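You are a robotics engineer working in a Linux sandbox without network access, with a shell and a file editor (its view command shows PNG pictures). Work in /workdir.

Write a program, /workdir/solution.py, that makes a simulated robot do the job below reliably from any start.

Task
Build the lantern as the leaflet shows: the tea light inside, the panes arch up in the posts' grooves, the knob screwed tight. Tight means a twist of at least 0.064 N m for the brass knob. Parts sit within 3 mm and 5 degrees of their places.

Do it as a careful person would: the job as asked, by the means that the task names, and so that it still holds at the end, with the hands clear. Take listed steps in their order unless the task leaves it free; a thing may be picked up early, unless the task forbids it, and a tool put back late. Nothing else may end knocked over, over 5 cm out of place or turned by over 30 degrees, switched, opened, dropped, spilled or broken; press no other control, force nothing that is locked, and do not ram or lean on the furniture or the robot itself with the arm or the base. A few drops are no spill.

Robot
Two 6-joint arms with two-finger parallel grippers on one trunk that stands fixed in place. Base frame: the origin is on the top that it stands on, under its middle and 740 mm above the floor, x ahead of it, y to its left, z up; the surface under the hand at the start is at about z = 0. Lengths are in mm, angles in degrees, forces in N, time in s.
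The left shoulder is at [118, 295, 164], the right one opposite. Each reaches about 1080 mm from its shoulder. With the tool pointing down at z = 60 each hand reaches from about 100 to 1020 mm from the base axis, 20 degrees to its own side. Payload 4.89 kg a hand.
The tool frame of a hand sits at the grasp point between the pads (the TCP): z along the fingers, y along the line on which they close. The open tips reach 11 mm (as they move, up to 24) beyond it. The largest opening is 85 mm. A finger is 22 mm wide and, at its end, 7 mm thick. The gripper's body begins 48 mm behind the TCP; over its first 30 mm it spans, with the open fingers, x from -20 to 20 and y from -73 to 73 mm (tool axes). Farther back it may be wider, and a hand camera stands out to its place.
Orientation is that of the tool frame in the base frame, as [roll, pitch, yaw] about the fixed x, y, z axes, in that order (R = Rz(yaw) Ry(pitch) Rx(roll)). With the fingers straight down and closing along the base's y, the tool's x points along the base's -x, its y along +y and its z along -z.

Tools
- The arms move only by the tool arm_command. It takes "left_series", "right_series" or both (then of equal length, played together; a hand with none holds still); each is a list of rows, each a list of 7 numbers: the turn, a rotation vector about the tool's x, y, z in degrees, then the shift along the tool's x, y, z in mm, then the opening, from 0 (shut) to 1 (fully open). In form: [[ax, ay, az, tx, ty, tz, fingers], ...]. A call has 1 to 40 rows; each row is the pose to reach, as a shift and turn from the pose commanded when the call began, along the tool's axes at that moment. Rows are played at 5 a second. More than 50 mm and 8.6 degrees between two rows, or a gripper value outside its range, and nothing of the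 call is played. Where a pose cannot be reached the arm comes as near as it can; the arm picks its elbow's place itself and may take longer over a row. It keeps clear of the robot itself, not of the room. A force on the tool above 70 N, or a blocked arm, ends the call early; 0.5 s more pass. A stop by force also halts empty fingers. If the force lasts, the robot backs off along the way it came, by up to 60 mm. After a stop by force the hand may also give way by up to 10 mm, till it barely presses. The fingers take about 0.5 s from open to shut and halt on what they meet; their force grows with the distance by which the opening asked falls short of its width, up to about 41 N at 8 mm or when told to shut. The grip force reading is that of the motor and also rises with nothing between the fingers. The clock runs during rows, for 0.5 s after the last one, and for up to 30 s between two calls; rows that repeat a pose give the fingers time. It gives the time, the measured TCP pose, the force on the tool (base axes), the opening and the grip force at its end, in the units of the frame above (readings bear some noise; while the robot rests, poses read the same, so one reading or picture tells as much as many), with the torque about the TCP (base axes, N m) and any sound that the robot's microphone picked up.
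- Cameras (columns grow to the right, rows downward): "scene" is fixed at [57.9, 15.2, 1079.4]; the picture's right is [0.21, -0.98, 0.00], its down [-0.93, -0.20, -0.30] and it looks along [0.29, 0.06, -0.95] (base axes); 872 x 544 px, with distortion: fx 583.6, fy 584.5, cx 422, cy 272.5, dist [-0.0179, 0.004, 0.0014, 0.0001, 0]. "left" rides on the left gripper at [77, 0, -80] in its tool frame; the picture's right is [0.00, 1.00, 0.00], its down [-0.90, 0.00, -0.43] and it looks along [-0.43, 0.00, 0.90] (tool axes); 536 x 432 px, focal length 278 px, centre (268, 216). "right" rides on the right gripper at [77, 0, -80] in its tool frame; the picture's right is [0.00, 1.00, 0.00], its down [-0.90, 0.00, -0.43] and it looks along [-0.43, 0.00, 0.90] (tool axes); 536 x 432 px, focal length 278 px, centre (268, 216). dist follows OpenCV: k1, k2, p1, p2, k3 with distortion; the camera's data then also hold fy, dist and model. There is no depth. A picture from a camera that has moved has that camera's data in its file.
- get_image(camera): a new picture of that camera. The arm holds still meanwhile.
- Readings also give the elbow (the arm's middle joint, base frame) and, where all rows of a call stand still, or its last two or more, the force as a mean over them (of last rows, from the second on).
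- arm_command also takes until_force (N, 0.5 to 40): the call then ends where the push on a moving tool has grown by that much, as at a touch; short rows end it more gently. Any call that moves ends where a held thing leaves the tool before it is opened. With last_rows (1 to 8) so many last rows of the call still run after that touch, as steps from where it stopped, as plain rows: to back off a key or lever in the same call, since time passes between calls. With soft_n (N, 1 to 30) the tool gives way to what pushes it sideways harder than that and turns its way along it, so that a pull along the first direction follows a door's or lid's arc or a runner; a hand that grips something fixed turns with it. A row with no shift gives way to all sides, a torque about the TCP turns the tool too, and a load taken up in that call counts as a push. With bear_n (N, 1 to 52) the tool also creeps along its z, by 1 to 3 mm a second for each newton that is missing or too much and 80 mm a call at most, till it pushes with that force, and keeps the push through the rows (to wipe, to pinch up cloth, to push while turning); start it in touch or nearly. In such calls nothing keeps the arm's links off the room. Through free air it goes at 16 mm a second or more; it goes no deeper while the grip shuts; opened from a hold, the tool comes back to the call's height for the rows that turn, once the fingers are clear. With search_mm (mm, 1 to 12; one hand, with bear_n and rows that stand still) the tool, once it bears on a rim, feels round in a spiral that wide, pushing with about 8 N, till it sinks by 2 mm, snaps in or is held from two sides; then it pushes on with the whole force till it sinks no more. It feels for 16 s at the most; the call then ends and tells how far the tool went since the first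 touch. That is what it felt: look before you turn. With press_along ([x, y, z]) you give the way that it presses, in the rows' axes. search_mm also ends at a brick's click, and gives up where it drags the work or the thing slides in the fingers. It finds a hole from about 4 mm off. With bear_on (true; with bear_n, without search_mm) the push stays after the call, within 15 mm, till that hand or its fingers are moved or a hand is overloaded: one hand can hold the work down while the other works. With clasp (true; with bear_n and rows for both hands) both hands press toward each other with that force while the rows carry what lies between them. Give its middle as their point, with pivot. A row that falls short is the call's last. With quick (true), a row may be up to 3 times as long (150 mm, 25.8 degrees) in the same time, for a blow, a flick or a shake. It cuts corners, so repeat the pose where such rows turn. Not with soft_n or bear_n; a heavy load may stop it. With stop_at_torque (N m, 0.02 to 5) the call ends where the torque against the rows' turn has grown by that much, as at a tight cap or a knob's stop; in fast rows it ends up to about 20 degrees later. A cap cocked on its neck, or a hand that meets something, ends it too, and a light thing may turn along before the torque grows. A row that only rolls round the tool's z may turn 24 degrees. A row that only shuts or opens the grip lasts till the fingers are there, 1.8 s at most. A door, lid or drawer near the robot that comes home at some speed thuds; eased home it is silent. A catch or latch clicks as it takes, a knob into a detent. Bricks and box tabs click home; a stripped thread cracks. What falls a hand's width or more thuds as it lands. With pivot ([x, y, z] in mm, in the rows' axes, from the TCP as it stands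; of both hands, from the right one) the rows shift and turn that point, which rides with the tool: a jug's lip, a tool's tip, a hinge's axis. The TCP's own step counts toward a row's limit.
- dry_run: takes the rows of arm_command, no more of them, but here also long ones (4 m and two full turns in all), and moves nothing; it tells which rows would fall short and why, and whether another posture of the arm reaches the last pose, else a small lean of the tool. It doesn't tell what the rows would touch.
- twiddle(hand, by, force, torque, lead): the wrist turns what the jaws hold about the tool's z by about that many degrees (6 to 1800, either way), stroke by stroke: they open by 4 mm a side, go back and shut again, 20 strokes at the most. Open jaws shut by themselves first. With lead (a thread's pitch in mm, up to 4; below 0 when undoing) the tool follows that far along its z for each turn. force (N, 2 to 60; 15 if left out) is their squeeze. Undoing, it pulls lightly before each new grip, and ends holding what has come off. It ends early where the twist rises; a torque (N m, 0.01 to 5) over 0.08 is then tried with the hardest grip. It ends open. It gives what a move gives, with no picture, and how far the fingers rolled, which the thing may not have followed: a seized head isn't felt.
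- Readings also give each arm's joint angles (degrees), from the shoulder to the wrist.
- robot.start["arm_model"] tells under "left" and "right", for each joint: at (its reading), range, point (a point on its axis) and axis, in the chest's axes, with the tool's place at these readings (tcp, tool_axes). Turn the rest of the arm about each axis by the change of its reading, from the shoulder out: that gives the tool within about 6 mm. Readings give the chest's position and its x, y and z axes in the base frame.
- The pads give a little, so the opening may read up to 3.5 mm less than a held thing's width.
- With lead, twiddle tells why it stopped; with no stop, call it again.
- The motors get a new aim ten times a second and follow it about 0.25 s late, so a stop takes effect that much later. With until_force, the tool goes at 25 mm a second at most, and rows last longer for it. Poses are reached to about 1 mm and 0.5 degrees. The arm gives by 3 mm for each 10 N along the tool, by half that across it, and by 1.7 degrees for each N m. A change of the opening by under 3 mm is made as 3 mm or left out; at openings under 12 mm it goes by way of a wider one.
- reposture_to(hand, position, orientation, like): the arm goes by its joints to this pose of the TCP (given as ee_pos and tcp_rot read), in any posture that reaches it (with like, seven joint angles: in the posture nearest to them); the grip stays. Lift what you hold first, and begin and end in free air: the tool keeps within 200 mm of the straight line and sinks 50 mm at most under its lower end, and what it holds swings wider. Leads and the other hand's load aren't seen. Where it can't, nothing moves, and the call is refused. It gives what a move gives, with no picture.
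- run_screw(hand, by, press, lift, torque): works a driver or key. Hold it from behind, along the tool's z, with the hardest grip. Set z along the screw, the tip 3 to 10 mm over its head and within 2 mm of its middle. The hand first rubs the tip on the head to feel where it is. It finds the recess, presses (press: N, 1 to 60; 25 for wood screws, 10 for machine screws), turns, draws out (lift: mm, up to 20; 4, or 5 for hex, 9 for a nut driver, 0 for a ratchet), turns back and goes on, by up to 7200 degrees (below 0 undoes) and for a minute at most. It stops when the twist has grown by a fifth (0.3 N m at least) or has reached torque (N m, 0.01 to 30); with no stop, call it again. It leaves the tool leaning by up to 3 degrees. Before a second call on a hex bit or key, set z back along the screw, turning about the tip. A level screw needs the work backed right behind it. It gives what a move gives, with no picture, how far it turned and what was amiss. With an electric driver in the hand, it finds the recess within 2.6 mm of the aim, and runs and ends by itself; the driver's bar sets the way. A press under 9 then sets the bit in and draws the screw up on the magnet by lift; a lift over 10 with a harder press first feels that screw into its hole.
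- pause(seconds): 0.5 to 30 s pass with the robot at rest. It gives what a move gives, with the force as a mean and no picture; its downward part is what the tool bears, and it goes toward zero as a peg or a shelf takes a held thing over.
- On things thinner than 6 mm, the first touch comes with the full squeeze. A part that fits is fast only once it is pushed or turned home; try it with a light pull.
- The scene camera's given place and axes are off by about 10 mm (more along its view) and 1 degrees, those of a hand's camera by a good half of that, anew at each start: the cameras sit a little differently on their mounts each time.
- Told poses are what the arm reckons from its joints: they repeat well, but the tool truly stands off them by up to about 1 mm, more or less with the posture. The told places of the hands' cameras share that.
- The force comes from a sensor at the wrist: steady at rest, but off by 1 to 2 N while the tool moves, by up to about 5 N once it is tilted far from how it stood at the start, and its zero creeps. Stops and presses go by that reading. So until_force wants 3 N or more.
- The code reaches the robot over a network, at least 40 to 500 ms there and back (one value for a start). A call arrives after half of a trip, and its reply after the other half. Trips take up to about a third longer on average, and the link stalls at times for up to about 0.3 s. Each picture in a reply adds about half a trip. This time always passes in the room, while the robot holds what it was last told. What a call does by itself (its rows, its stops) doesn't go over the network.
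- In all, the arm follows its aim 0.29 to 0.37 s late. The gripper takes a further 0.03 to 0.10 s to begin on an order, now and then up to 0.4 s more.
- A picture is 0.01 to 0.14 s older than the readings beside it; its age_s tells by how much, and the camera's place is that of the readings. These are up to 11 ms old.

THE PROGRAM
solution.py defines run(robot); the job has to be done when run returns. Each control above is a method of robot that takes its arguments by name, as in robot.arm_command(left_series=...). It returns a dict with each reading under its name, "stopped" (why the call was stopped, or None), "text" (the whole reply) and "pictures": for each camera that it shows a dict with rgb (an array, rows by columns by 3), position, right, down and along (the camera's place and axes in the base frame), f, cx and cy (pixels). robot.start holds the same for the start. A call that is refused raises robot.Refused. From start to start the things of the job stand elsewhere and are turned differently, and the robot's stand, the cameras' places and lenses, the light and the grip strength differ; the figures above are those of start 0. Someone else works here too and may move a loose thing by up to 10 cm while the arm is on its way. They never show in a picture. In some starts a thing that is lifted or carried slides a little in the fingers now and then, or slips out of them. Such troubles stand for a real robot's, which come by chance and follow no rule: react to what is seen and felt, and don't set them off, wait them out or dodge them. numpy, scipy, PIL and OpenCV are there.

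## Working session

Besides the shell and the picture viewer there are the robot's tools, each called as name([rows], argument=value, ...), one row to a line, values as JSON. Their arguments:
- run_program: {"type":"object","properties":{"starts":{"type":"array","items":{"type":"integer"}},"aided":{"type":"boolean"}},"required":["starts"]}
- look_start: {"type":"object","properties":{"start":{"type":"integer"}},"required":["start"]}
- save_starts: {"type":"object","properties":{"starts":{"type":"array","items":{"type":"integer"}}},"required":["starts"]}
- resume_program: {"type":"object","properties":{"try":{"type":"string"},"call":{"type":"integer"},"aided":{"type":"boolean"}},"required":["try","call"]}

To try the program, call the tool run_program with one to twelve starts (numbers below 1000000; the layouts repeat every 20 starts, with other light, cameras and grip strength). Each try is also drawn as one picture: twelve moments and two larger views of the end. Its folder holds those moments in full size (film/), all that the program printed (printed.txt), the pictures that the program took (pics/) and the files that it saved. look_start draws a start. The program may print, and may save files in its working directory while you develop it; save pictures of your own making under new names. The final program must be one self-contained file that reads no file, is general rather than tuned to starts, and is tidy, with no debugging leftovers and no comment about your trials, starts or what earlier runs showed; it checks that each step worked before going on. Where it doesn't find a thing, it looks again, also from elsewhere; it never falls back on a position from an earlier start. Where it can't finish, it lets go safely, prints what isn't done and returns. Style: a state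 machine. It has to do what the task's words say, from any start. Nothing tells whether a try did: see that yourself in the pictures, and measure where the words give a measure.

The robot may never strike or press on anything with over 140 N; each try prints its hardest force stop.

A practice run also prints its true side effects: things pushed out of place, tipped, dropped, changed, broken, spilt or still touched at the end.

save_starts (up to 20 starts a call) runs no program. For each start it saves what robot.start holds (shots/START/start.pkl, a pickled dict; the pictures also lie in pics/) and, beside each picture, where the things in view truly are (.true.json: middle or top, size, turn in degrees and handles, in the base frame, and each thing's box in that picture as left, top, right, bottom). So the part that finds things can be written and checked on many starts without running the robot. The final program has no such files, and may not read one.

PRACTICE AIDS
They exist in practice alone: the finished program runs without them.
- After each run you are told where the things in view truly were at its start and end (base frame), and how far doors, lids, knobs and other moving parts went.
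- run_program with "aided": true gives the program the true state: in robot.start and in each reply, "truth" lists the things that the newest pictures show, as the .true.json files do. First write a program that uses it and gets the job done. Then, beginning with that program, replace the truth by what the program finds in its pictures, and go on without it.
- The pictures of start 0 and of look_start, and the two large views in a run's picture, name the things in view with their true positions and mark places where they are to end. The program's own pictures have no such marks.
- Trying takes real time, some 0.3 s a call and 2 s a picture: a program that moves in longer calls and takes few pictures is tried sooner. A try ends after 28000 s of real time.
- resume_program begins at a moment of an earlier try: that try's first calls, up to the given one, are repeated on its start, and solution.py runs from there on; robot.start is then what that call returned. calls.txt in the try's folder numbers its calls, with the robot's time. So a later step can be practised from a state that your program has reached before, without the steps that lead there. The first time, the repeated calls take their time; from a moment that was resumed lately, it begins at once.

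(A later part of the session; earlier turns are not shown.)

View /workdir/v/sc1.png

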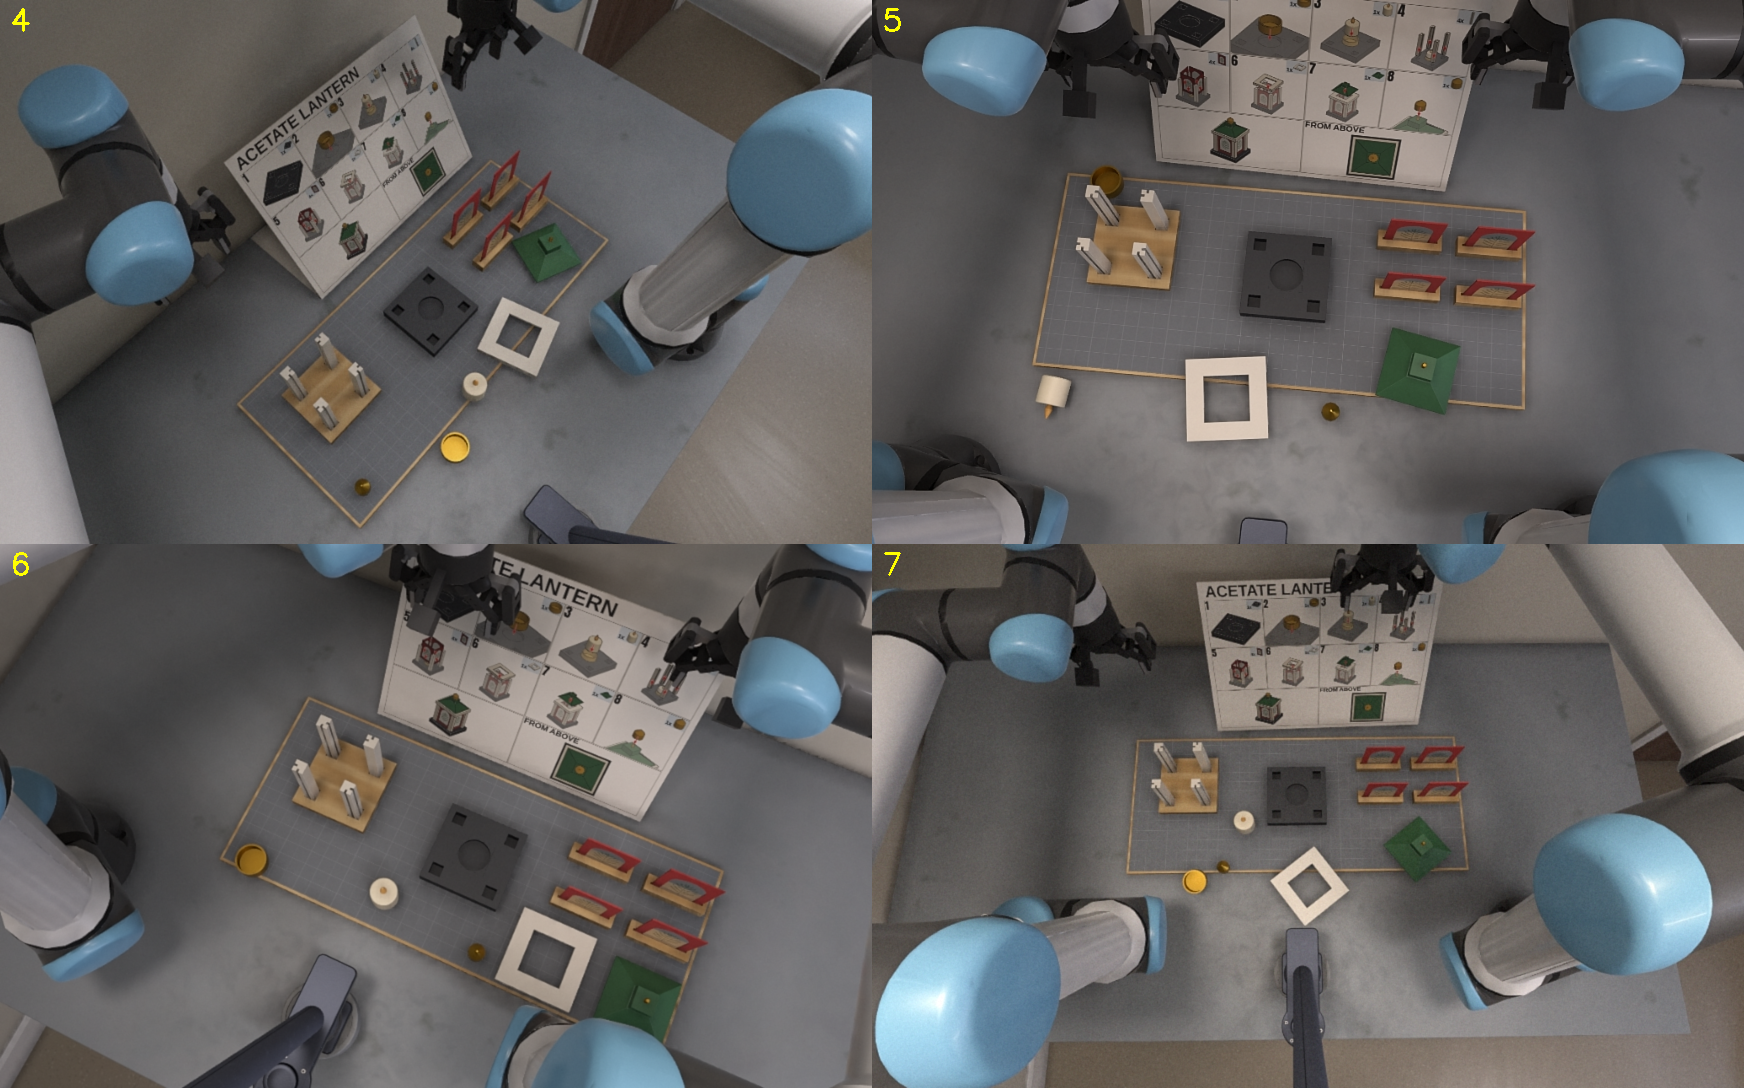

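View /workdir/v/sc2.png

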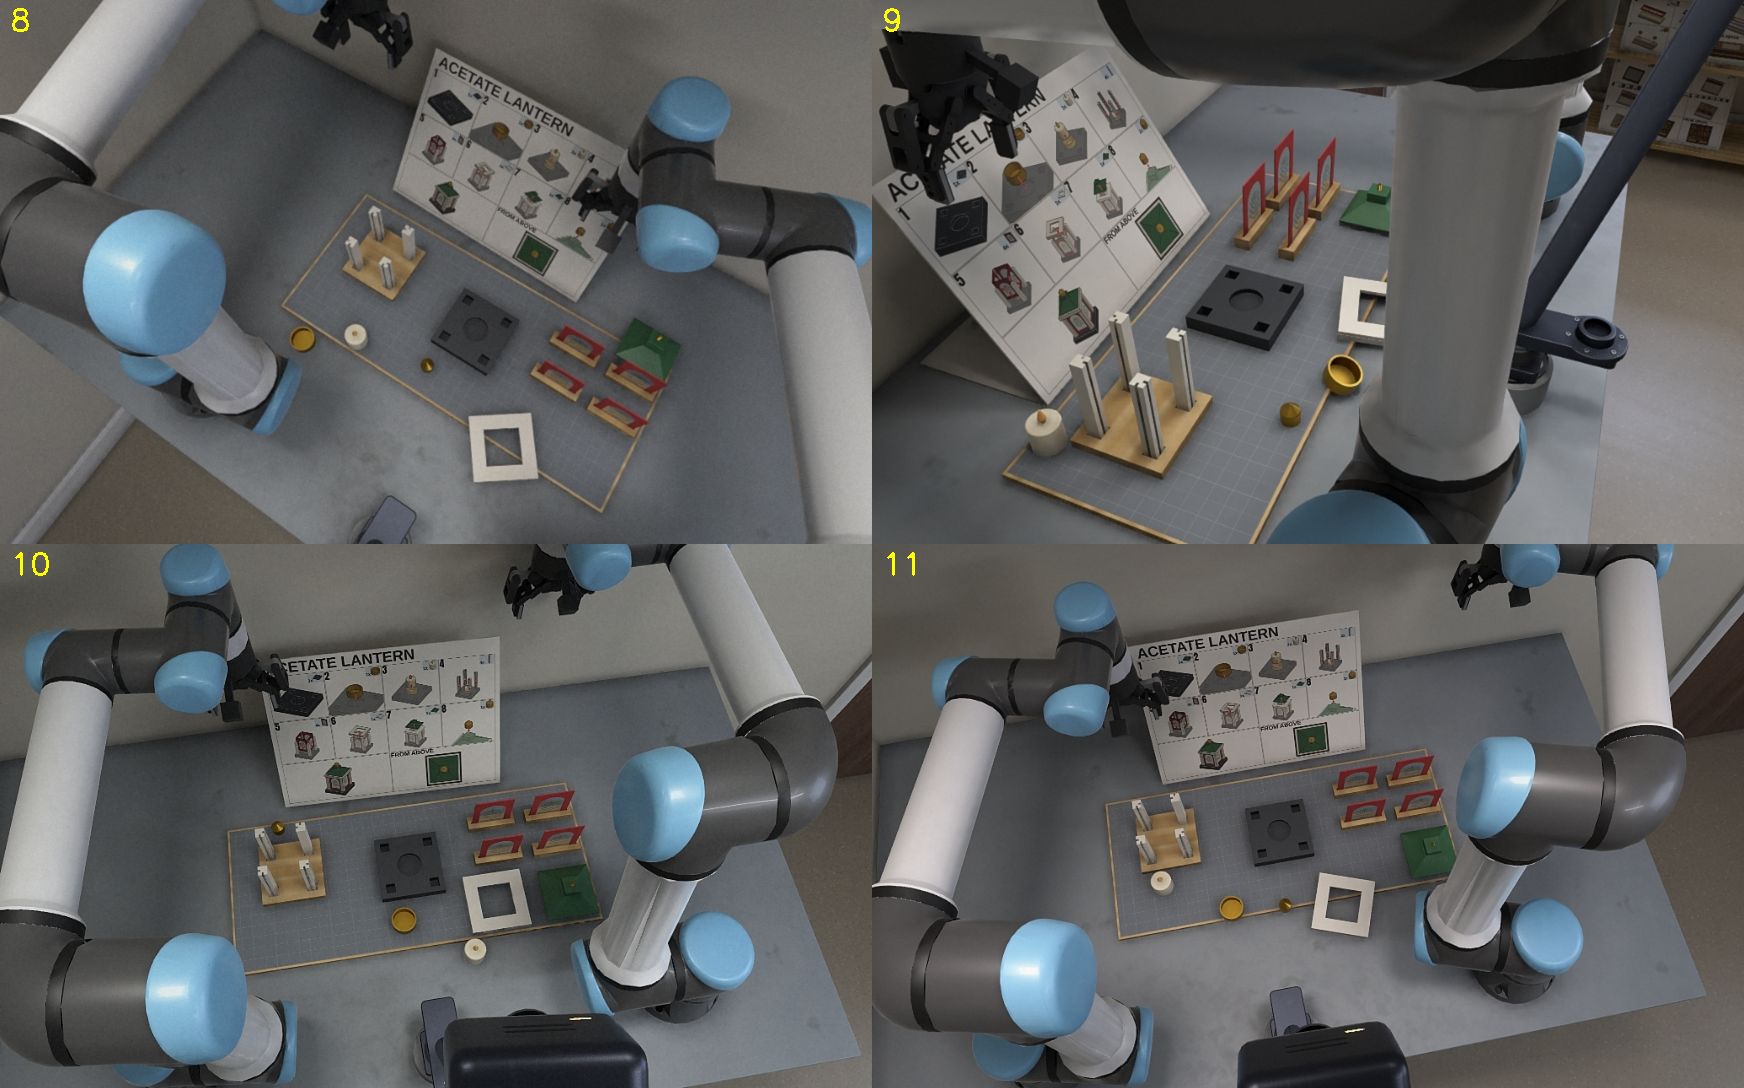

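View /workdir/v/sc3.png

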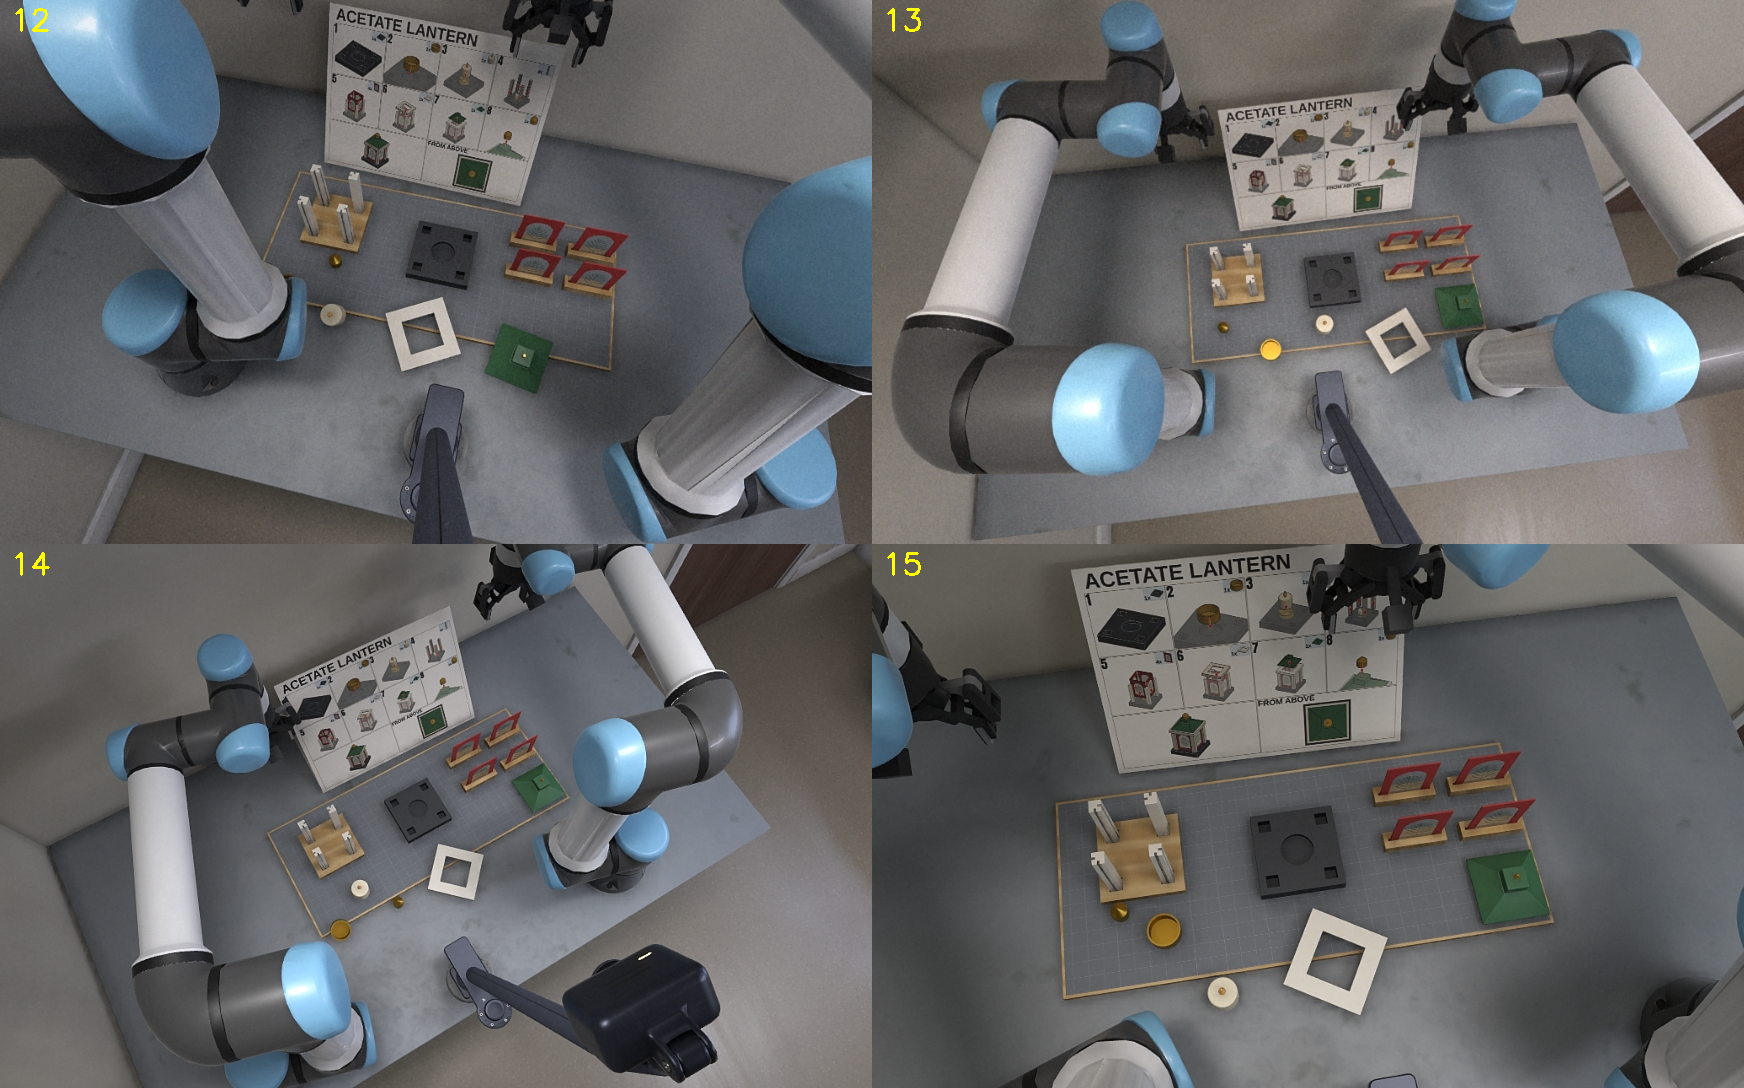

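View /workdir/v/sc4.png

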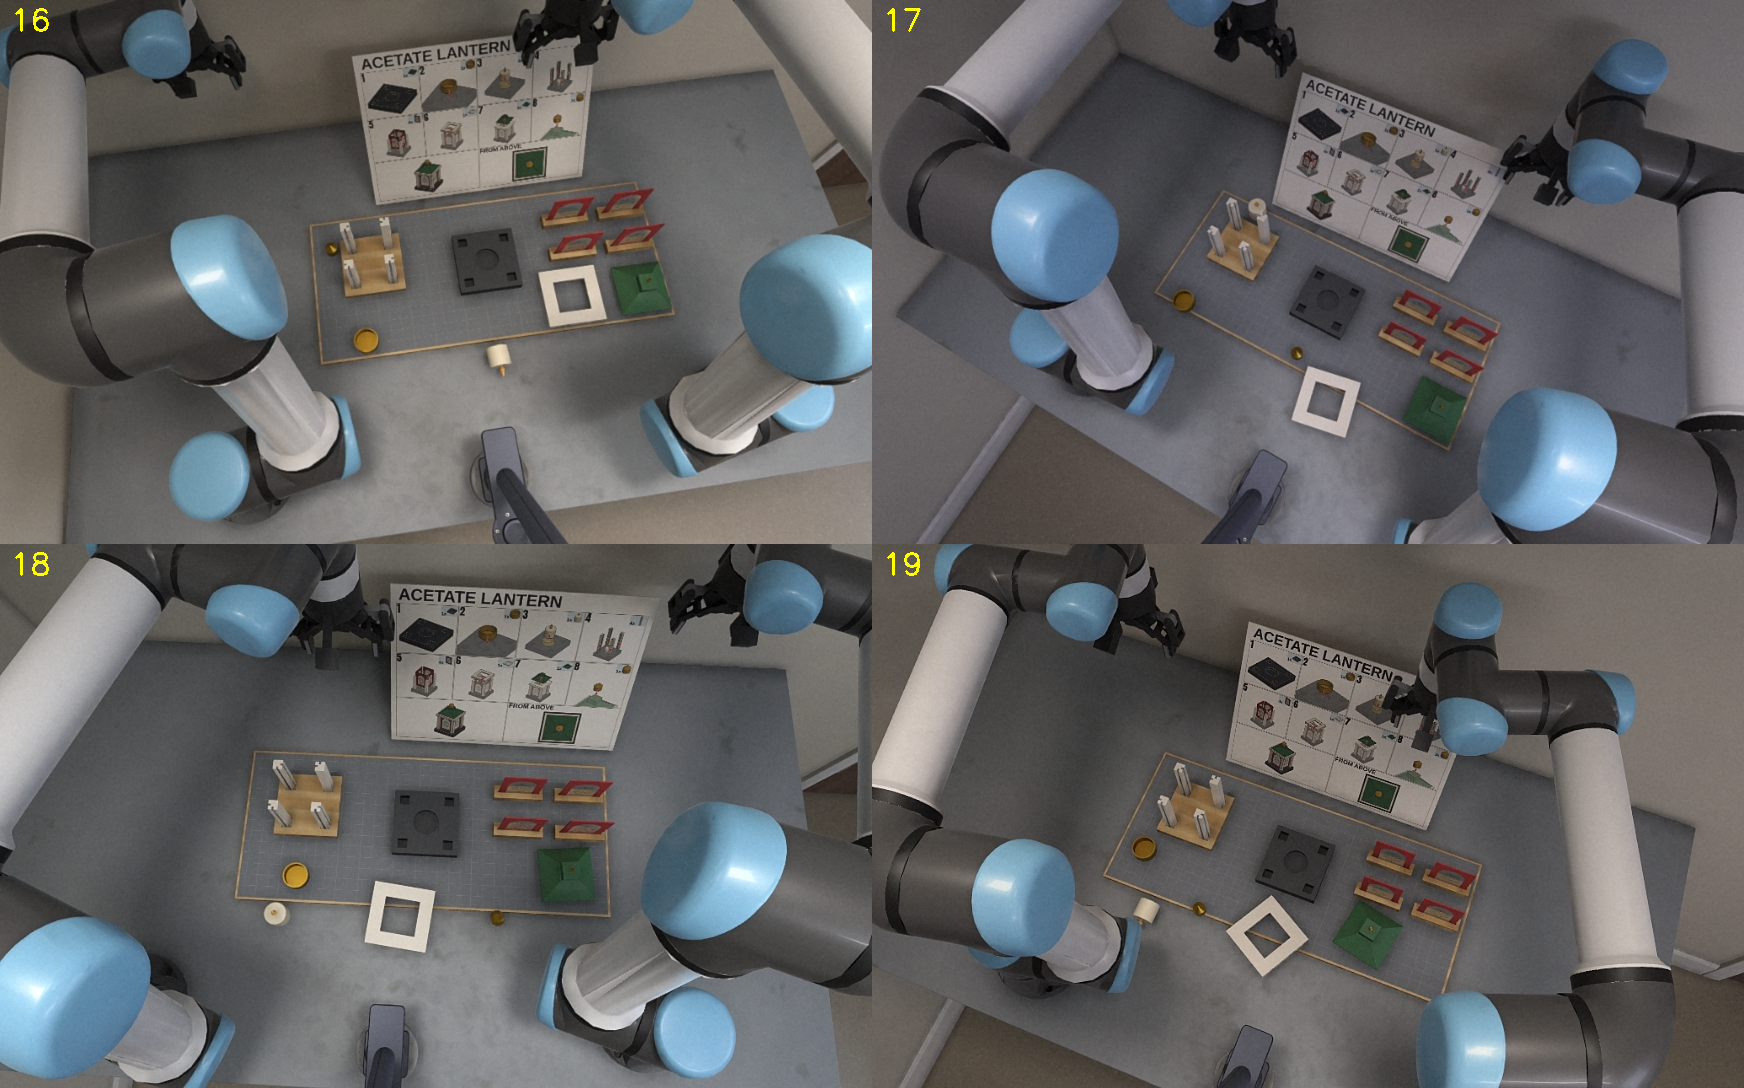

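```bash
cd /workdir && cat > lib0.py <<'EOF'
import numpy as np, cv2, pickle, time
from scipy.spatial.transform import Rotation as Ro
def Rz(a): return Ro.from_euler('z',a,degrees=True).as_matrix()
def Ry(a): return Ro.from_euler('y',a,degrees=True).as_matrix()
def Rx(a): return Ro.from_euler('x',a,degrees=True).as_matrix()
DOWN=np.diag([-1.,1,-1])
CAMP=np.array([77.,0,-80]); CAMA=np.array([-0.43,0,0.903])
class B:
    def __init__(s,robot):
        s.r=robot; s.last=dict(robot.start); s.open={'left':1.,'right':1.}; s.shots=[]
    def pose(s,h):
        return np.array(s.last[h+'_ee_pos'],float),Ro.from_euler('xyz',s.last[h+'_tcp_rot'],degrees=True).as_matrix()
    def call(s,name,**k):
        r=getattr(s.r,name)(**k); s.last.update(r); return r
    def move(s,h,p,R=None,g=None,step=40,astep=8,**k):
        p0,R0=s.pose(h)
        if R is None:R=R0
        if g is not None: s.open[h]=g
        d=R0.T@(np.array(p,float)-p0); rv=Ro.from_matrix(R0.T@R).as_rotvec(degrees=True)
        n=int(max(1,np.ceil(np.linalg.norm(d)/step),np.ceil(np.linalg.norm(rv)/astep)))
        rows=[list(map(float,np.r_[rv*(i+1)/n,d*(i+1)/n,s.open[h]])) for i in range(n)]
        r=s.call('arm_command',**{h+'_series':rows},**k)
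        if r['stopped']: print('STOP',r['stopped'])
        return r
    def look(s,h,target,dist,R):
        p=np.array(target,float)-R@(CAMP+dist*CAMA)
        s.move(h,p,R)
    def snap(s,cam,tag):
        r=s.call('get_image',camera=cam)
        d=dict(r['pictures'][cam]); d['tag']=tag; d['truth']=r.get('truth')
        if cam!='scene': d['pose']=s.pose(cam)
        s.shots.append(d); return d
    def save(s,n='shots.pkl'): pickle.dump(s.shots,open(n,'wb'))
EOF
cat > body.py <<'EOF'
def run(robot):
    b=B(robot)
    print(robot.start.get('truth'))
    r=b.move('right',[450,-300,350],DOWN)
    print(r['text']); print(r.keys()); print(r['pictures'].keys())
    b.move('left',[400,300,350],DOWN)
    b.snap('scene','s')
    # leaflet
    R=Ry(-25)@DOWN
    b.look('right',[625,59,130],330,R); b.snap('right','leaf')
    for y in (159,59,-41):
        for (x,z) in ((660,180),(610,100)):
            b.look('right',[x,y,z],185,R); b.snap('right','leaf')
    b.move('right',[350,-90,300],DOWN)
    V=Ry(25.4)@DOWN
    b.look('right',[385,55,29],170,V); b.snap('right','foot')
    b.move('right',[350,-90,300],DOWN)
    b.look('right',[295,-90,23],260,V); b.snap('right','frame')
    b.look('right',[291,-231,40],250,V); b.snap('right','roof')
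    b.look('right',[378,-110,60],230,Ry(-15)@DOWN); b.snap('right','pane')
    b.move('right',[450,-300,350],DOWN)
    b.look('left',[410,270,129],170,V); b.snap('left','posts')
    b.look('left',[375,235,129],135,V); b.snap('left','posts')
    b.move('left',[300,270,300],DOWN)
    b.look('left',[220,289,13],150,DOWN); b.snap('left','knob')
    b.save()
EOF
cat lib0.py body.py > solution.py
```

```text
(no output)
```

run_program(starts=[1], aided=true)

```text
start 1: the program ran to its end; ended at 40 s after 35 calls; force stops 0; side effects: none; picture: runs/002_start1/film.png
truly, at the start (base frame, mm): brass candle holder middle [289.0, 258.0, 19.0], turned 63.0 degrees; battery tea light middle [286.0, 22.0, 36.0], turned 119.0 degrees; grooved post middle [375.0, 305.0, 69.0], turned -90.0 degrees; grooved post middle [445.0, 305.0, 69.0], turned 0.0 degrees; grooved post middle [375.0, 235.0, 69.0], turned 0.0 degrees; grooved post middle [445.0, 235.0, 69.0], turned 180.0 degrees; stamped acetate pane middle [448.0, -110.0, 61.0], turned -90.0 degrees; stamped acetate pane middle [378.0, -110.0, 61.0], turned -90.0 degrees; stamped acetate pane middle [448.0, -220.0, 61.0], turned -90.0 degrees; stamped acetate pane middle [378.0, -220.0, 61.0], turned -90.0 degrees; square lantern frame middle [295.0, -90.0, 16.0], turned -90.0 degrees; lantern roof middle [291.0, -231.0, 38.0], turned 14.0 degrees; brass knob middle [220.0, 289.0, 13.0], turned 1.0 degrees; lantern leaflet middle [635.0, 59.0, 133.0], turned -91.0 degrees; lantern foot middle [385.0, 55.0, 19.0], turned -90.0 degrees; lantern board middle [375.0, 55.0, 14.0], turned -90.0 degrees
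truly, at the end (base frame, mm): brass candle holder middle [289.0, 258.0, 19.0], turned 63.0 degrees; battery tea light middle [286.0, 22.0, 36.0], turned 119.0 degrees; grooved post middle [375.0, 305.0, 69.0], turned -90.0 degrees; grooved post middle [445.0, 305.0, 69.0], turned 0.0 degrees; grooved post middle [375.0, 235.0, 69.0], turned 0.0 degrees; grooved post middle [445.0, 235.0, 69.0], turned 180.0 degrees; stamped acetate pane middle [448.0, -110.0, 61.0], turned -90.0 degrees; stamped acetate pane middle [378.0, -110.0, 61.0], turned -90.0 degrees; stamped acetate pane middle [448.0, -220.0, 61.0], turned -90.0 degrees; stamped acetate pane middle [378.0, -220.0, 61.0], turned -90.0 degrees; square lantern frame middle [295.0, -90.0, 16.0], turned -90.0 degrees; lantern roof middle [291.0, -231.0, 38.0], turned 14.0 degrees; brass knob middle [220.0, 289.0, 13.0], turned 1.0 degrees; lantern foot middle [385.0, 55.0, 19.0], turned -90.0 degrees; lantern board middle [375.0, 55.0, 14.0], turned -90.0 degrees; lantern leaflet middle [635.0, 59.0, 133.0], turned -91.0 degrees
p_z': [9.0, 113.0]}, {'name': 'stamped acetate pane', 'centre': [378.0, -110.0, 61.0], 'size': [72.0, 2.0, 104.0], 'yaw': -90.0, 'tilt': 2, 'foot_top_z': [9.0, 113.0]}, {'name': 'stamped acetate pane', 'centre': [448.0, -220.0, 61.0], 'size': [72.0, 2.0, 104.0], 'yaw': -90.0, 'tilt': 2, 'foot_top_z': [9.0, 113.0]}, {'name': 'stamped acetate pane', 'centre': [378.0, -220.0, 61.0], 'size': [72.0, 2.0, 104.0], 'yaw': -90.0, 'tilt': 2, 'foot_top_z': [9.0, 113.0]}, {'name': 'square lantern frame', 'centre': [295.0, -90.0, 16.0], 'size': [106.0, 106.0, 14.0], 'yaw': -90.0, 'tilt': 0, 'foot_top_z': [9.0, 23.0]}, {'name': 'lantern roof', 'centre': [291.0, -231.0, 38.0], 'size': [94.0, 94.0, 58.0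], 'yaw': 14.0, 'tilt': 0, 'foot_top_z': [9.0, 67.0]}, {'name': 'brass knob', 'centre': [220.0, 289.0, 13.0], 'size': [24.0, 24.0, 26.0], 'yaw': 1.0, 'tilt': 0, 'foot_top_z': [0.0, 26.0]}, {'name': 'lantern leaflet', 'centre': [635.0, 59.0, 133.0], 'size': [420.0, 193.0, 265.0], 'yaw': -91.0, 'tilt': 0, 'foot_top_z': [0.0, 265.0]}, {'name': 'lantern foot', 'centre': [385.0, 55.0, 19.0], 'size': [116.0, 116.0, 20.0], 'yaw': -90.0, 'tilt': 0, 'foot_top_z': [9.0, 29.0]}, {'name': 'lantern board', 'centre': [375.0, 55.0, 14.0], 'size': [660.0, 280.0, 27.0], 'yaw': -90.0, 'tilt': 0, 'foot_top_z': [0.0, 27.0]}]
time: 2.4
left_ee_pos: [506.8, 349.5, 352.8]
left_tcp_rot: [180.0, 0.0, -180.0]
left_wrist_force: [-0.2, 0.0, 0.2]
left_moment: [0.0, -0.03, 0.0]
left_grip_width: 85.3
left_finger_force: 0.0
left_joint angles: [-8.3, -8.1, 0.0, 96.6, 88.5, 90.0, -8.3]
left_elbow: [2.0, 404.0, 584.9]
right_ee_pos: [449.7, -299.8, 349.4]
right_tcp_rot: [179.8, 0.1, -180.0]
right_wrist_force: [0.3, 0.2, 0.0]
right_moment: [-0.02, 0.07, 0.01]
right_grip_width: 85.3
right_finger_force: 0.2
right_joint angles: [-2.2, -14.6, 0.0, 102.3, 87.7, 89.8, -2.2]
right_elbow: [-47.0, -409.1, 574.9]
right joints allow a turn about the tool's z of: [170.0, -170.0]
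chest position: [-0.0, 0.1, 164.1]
chest axes: [[1.0, -0.0001, 0.0], [0.0001, 1.0, 0.0], [0.0, 0.0, 1.0]]
dict_keys(['stopped', 'text', 'time', 'left_ee_pos', 'left_tcp_rot', 'left_wrist_force', 'left_moment', 'left_grip_width', 'left_finger_force', 'left_joint angles', 'left_elbow', 'right_ee_pos', 'right_tcp_rot', 'right_wrist_force', 'right_moment', 'right_grip_width', 'right_finger_force', 'right_joint angles', 'right_elbow', "right joints allow a turn about the tool's z of", 'chest position', 'chest axes', 'truth', 'pictures'])
dict_keys([])
```

```bash
cd /workdir && ls runs/002_start1 runs/002_start1/pics | head -60; cat runs/002_start1/calls.txt | head -5; python3 -c "
import pickle,cv2,numpy as np
S=pickle.load(open('runs/002_start1/shots.pkl','rb'))
L=[cv2.rotate(s['rgb'][:,:,::-1],cv2.ROTATE_180) for s in S if s['tag']=='leaf']
cv2.imwrite('v/leaf.png',np.vstack([np.hstack([L[1],L[3],L[5]]),np.hstack([L[2],L[4],L[6]])]))
O=[s['rgb'][:,:,::-1] for s in S if s['tag'] not in('leaf','s')]
cv2.imwrite('v/parts.png',np.vstack([np.hstack(O[:3]),np.hstack([O[3],O[5],O[6]])]))
"
```

```text
runs/002_start1:
calls.txt
film
film.png
pics
printed.txt
shots.pkl
solution.py

runs/002_start1/pics:
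000_left.json
000_left.png
000_right.json
000_right.png
000_scene.json
000_scene.png
003_scene.json
003_scene.png
005_right.json
005_right.png
007_right.json
007_right.png
010_right.json
010_right.png
012_right.json
012_right.png
014_right.json
014_right.png
017_right.json
017_right.png
019_right.json
019_right.png
023_right.json
023_right.png
026_right.json
026_right.png
029_right.json
029_right.png
031_right.json
031_right.png
035_left.json
035_left.png
037_left.json
037_left.png
041_left.json
041_left.png
1 2.4 s arm_command
2 3.8 s arm_command
3 3.9 s get_image
4 6.8 s arm_command
5 6.9 s get_image
```

View /workdir/v/leaf.png

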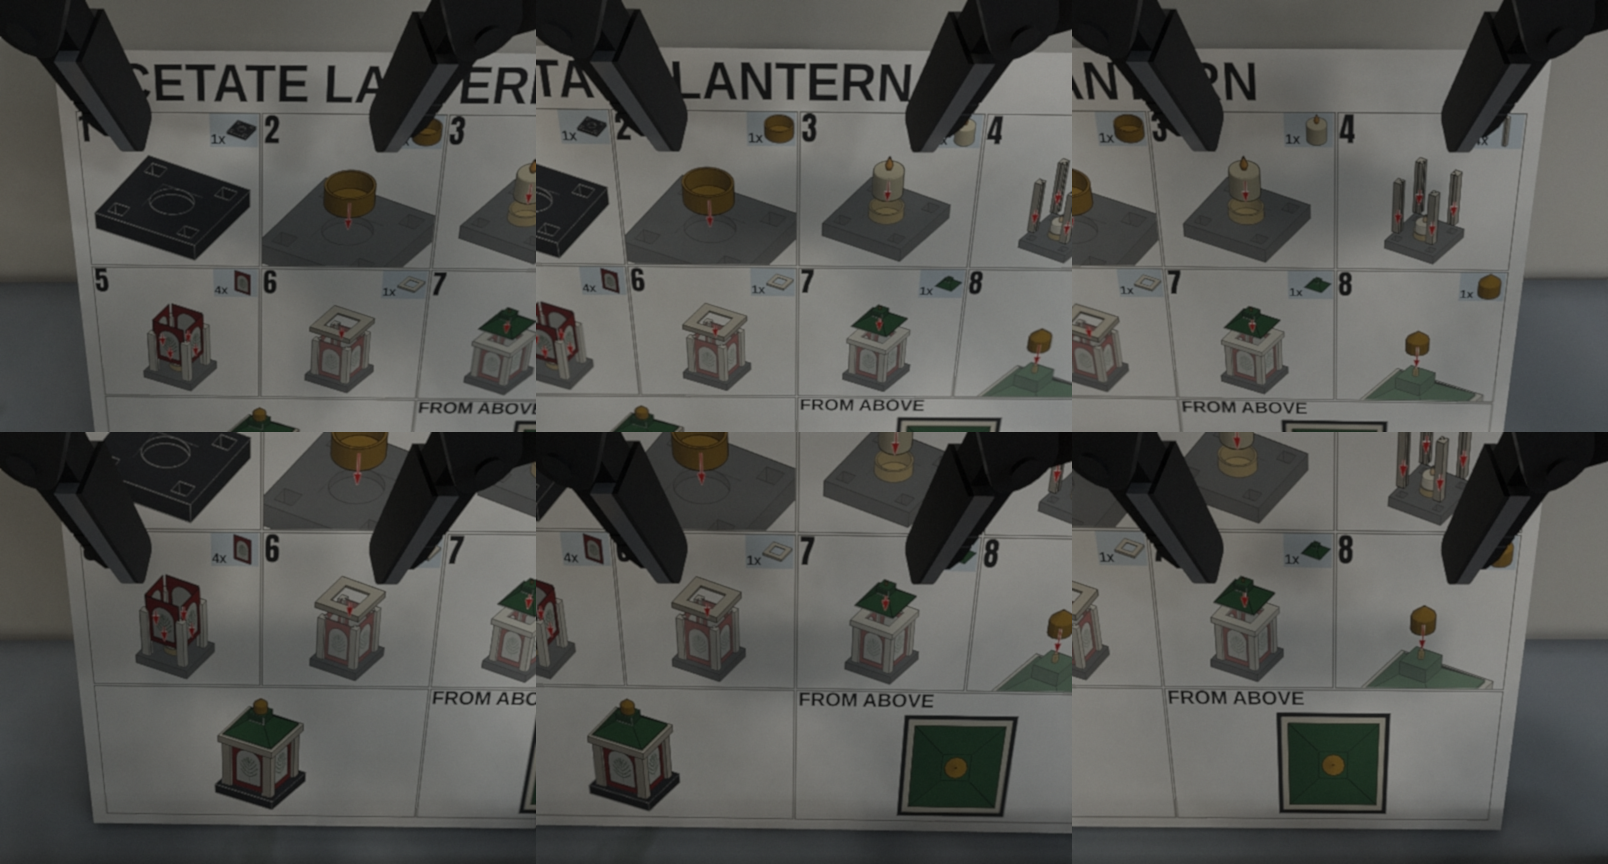

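View /workdir/v/parts.png

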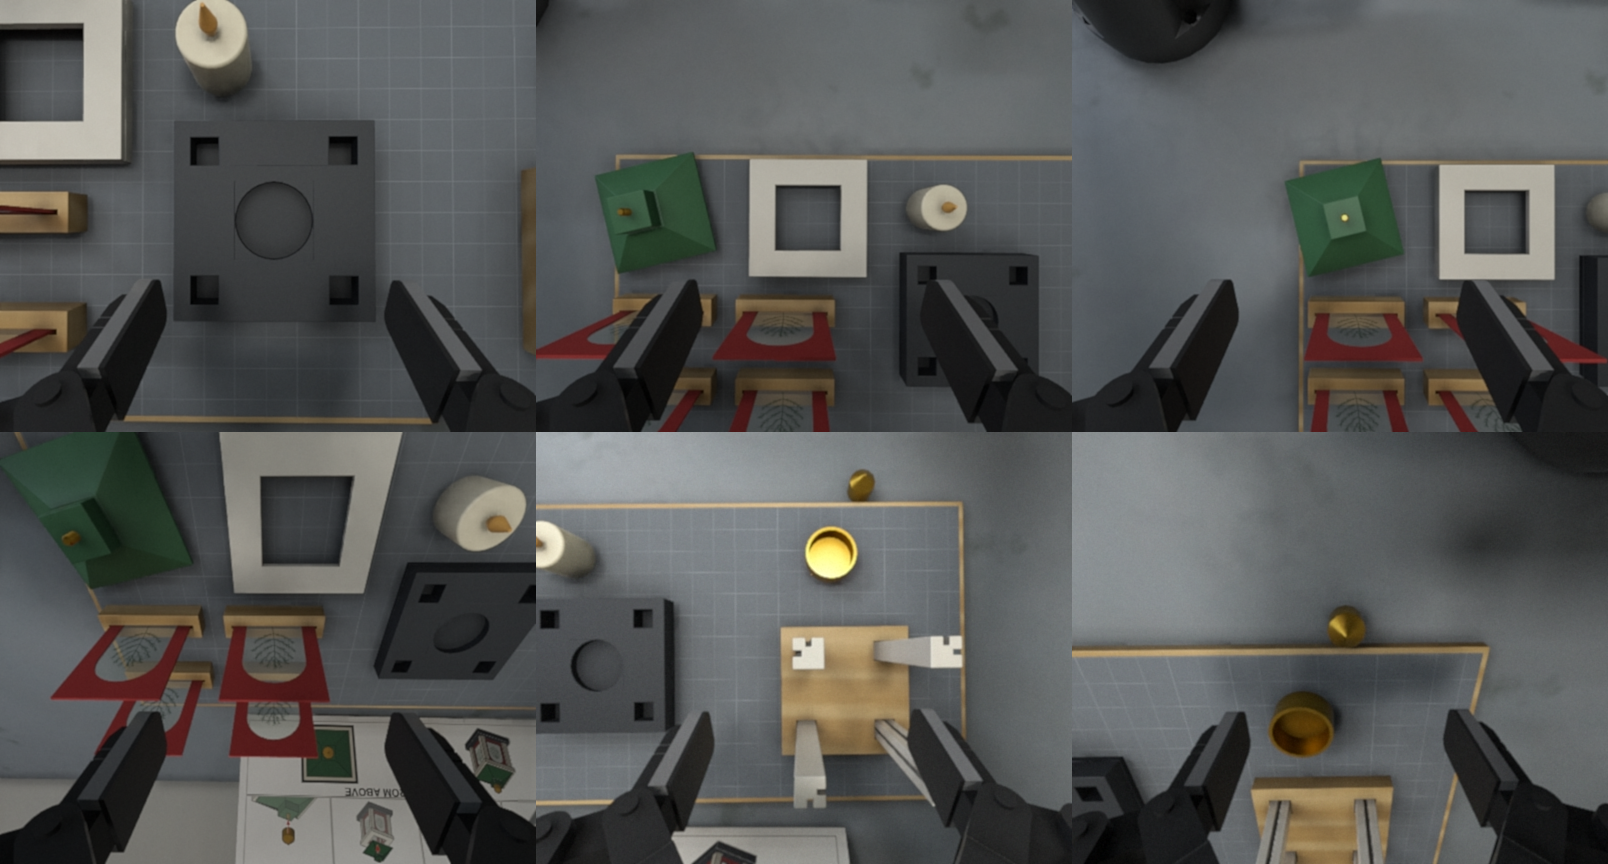

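```bash
cd /workdir && cat > body.py <<'EOF'
def grip(b,h,g,n=3):
    b.open[h]=g
    return b.call('arm_command',**{h+'_series':[[0,0,0,0,0,0,g]]*n})
def rep(b,h,t):
    L=b.last; print(t,L['time'],L[h+'_ee_pos'],L[h+'_tcp_rot'],L[h+'_wrist_force'],L[h+'_moment'],L[h+'_grip_width'],L[h+'_finger_force'])
def run(robot):
    b=B(robot)
    b.move('right',[450,-300,350],DOWN)
    b.move('left',[350,300,300],DOWN)
    V=Ry(25.4)@DOWN
    b.look('left',[375,235,129],125,V); b.snap('left','posts')
    b.look('left',[375,235,100],125,DOWN); b.snap('left','posts')
    b.move('left',[350,300,300],DOWN)
    # frame
    b.move('right',[295,-131,200],DOWN,g=50/85)
    b.move('right',[295,-131,60],DOWN); b.snap('right','framepre')
    b.move('right',[295,-131,29],DOWN,until_force=5); rep(b,'right','down')
    grip(b,'right',0,5); rep(b,'right','grip')
    b.move('right',[295,-131,300],DOWN); rep(b,'right','up'); b.snap('right','frameheld')
    b.move('right',[295,-131,300],Rx(70)@DOWN); rep(b,'right','tilt')
    # left looks toward -y
    Rl=Rx(-70)@Rz(0)@DOWN
    b.move('left',[295,200,300],Rl)
    p,R=b.pose('right'); c=p+R@np.array([0,41,12.])
    b.look('left',c,190,Rl); b.snap('left','frameunder'); rep(b,'left','l')
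    b.look('left',c,190,Rx(-100)@DOWN); b.snap('left','frameunder'); rep(b,'left','l')
    b.move('left',[295,200,300],Rl)
    b.move('right',[295,-131,300],DOWN)
    b.move('right',[295,-131,40],DOWN)
    b.move('right',[295,-131,20],DOWN,until_force=5); rep(b,'right','down')
    grip(b,'right',50/85,3)
    b.move('right',[295,-131,200],DOWN)
    R=Rz(14)@DOWN
    b.move('right',[291,-231,200],R)
    b.move('right',[291,-231,80],R); b.snap('right','roofpre')
    b.move('right',[291,-231,58],R,until_force=5); rep(b,'right','down')
    grip(b,'right',0,5); rep(b,'right','grip')
    b.move('right',[291,-231,300],R); rep(b,'right','up'); b.snap('right','roofheld')
    b.move('right',[295,-131,300],Rx(70)@DOWN); rep(b,'right','tilt')
    p,R=b.pose('right'); c=p+R@np.array([0,0,40.])
    b.look('left',c,170,Rl); b.snap('left','roofunder'); rep(b,'left','l')
    b.move('right',[295,-131,300],Rx(0)@DOWN); rep(b,'right','tilt')
    p,R=b.pose('right'); c=p+R@np.array([0,0,20.])
    b.look('left',c,190,Rx(-90)@DOWN); b.snap('left','roofside'); rep(b,'left','l')
    b.save()
EOF
cat lib0.py body.py > solution.py
```

```text
(no output)
```

run_program(starts=[1])

```text
start 1: the program ran to its end; ended at 59 s after 39 calls; force stops 0; side effects: lantern roof is still touched; picture: runs/003_start1/film.png
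truly, at the start (base frame, mm): brass candle holder middle [289.0, 258.0, 19.0], turned 63.0 degrees; battery tea light middle [286.0, 22.0, 36.0], turned 119.0 degrees; grooved post middle [375.0, 305.0, 69.0], turned -90.0 degrees; grooved post middle [445.0, 305.0, 69.0], turned 0.0 degrees; grooved post middle [375.0, 235.0, 69.0], turned 0.0 degrees; grooved post middle [445.0, 235.0, 69.0], turned 180.0 degrees; stamped acetate pane middle [448.0, -110.0, 61.0], turned -90.0 degrees; stamped acetate pane middle [378.0, -110.0, 61.0], turned -90.0 degrees; stamped acetate pane middle [448.0, -220.0, 61.0], turned -90.0 degrees; stamped acetate pane middle [378.0, -220.0, 61.0], turned -90.0 degrees; square lantern frame middle [295.0, -90.0, 16.0], turned -90.0 degrees; lantern roof middle [291.0, -231.0, 38.0], turned 14.0 degrees; brass knob middle [220.0, 289.0, 13.0], turned 1.0 degrees; lantern leaflet middle [635.0, 59.0, 133.0], turned -91.0 degrees; lantern foot middle [385.0, 55.0, 19.0], turned -90.0 degrees; lantern board middle [375.0, 55.0, 14.0], turned -90.0 degrees
truly, at the end (base frame, mm): brass candle holder middle [289.0, 258.0, 19.0], turned 63.0 degrees; battery tea light middle [286.0, 22.0, 36.0], turned 119.0 degrees; grooved post middle [445.0, 305.0, 69.0], turned 0.0 degrees; grooved post middle [375.0, 235.0, 69.0], turned 0.0 degrees; grooved post middle [445.0, 235.0, 69.0], turned -180.0 degrees; stamped acetate pane middle [450.0, -110.0, 61.0], turned -90.0 degrees; stamped acetate pane middle [380.0, -110.0, 61.0], turned -90.0 degrees; stamped acetate pane middle [450.0, -220.0, 61.0], turned -90.0 degrees; stamped acetate pane middle [380.0, -220.0, 61.0], turned -90.0 degrees; square lantern frame middle [295.0, -89.0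, 16.0], turned -90.0 degrees; lantern roof middle [293.0, -131.0, 274.0], turned 0.0 degrees; brass knob middle [220.0, 289.0, 13.0], turned 1.0 degrees; lantern foot middle [385.0, 55.0, 19.0], turned -90.0 degrees; lantern board middle [375.0, 55.0, 14.0], turned -90.0 degrees; lantern leaflet middle [635.0, 59.0, 133.0], turned -91.0 degrees
down 15.8 [294.8, -130.7, 30.0] [-180.0, 0.0, -180.0] [-0.9, 0.4, 3.9] [0.05, 0.03, 0.0] 50.0 0.1
grip 17.9 [294.8, -130.3, 33.0] [-180.0, 0.0, -180.0] [-2.2, -1.2, 14.1] [0.02, 0.23, 0.0] 22.7 39.8
up 20.2 [295.5, -131.7, 295.5] [-179.9, 0.0, -180.0] [0.7, -0.6, -1.0] [0.07, 0.12, -0.01] 22.7 39.7
tilt 23.0 [295.4, -131.3, 300.4] [109.8, -0.1, 179.9] [0.7, -0.1, -1.6] [0.11, 0.04, 0.07] 22.7 40.2
l 27.8 [289.3, -19.9, 366.1] [-110.2, 0.0, 179.8] [-0.1, -1.0, 1.9] [0.25, -0.03, -0.05] 85.3 0.0
l 29.9 [290.4, -16.7, 323.7] [-82.8, -0.2, -179.9] [0.2, -0.5, 1.5] [0.14, -0.04, -0.07] 85.3 0.1
STOP stopped in row 1 (right hand): the force on the tool changed by as much as was asked; the commanded pose now lies on the row's line, as far along as the tool got
down 38.3 [294.6, -130.9, 33.2] [-180.0, 0.0, -180.0] [0.9, -0.8, 1.3] [0.08, 0.17, 0.02] 22.7 39.8
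down 46.6 [291.5, -231.5, 58.1] [-179.7, 0.3, -165.9] [-0.4, -0.6, 0.1] [0.09, -0.07, 0.01] 49.7 0.0
grip 48.6 [292.1, -231.1, 64.3] [-179.8, 0.4, -165.9] [-1.9, -2.1, 17.6] [0.06, 0.06, -0.01] 29.9 38.0
up 50.7 [291.4, -231.2, 292.5] [179.7, -0.3, -165.9] [0.2, -1.0, -1.3] [0.15, 0.05, 0.01] 29.9 38.4
tilt 53.5 [295.6, -130.7, 300.2] [110.3, 0.3, 179.8] [0.9, 0.1, -1.8] [0.03, 0.02, 0.11] 29.9 38.3
l 54.9 [296.3, 126.5, 304.5] [-109.9, 0.4, 179.7] [-0.2, -0.3, 1.6] [0.18, -0.03, -0.01] 85.3 0.0
tilt 57.6 [294.8, -131.1, 300.7] [179.8, 0.1, 179.8] [0.4, -0.7, -1.6] [0.09, 0.06, 0.03] 29.9 38.6
l 58.7 [296.1, 124.6, 305.6] [-109.4, 0.3, 179.7] [0.0, -0.2, 0.9] [0.09, -0.03, -0.06] 85.3 0.0
```

```bash
cd /workdir && python3 -c "
import pickle,cv2,numpy as np
S=pickle.load(open('runs/003_start1/shots.pkl','rb'))
print([s['tag'] for s in S])
O=[s['rgb'][:,:,::-1] for s in S]
cv2.imwrite('v/parts.png',np.vstack([np.hstack([O[1],O[3],O[4]]),np.hstack([O[7],O[8],O[9]])]))
"
```

```text
['posts', 'posts', 'framepre', 'frameheld', 'frameunder', 'frameunder', 'roofpre', 'roofheld', 'roofunder', 'roofside']
```

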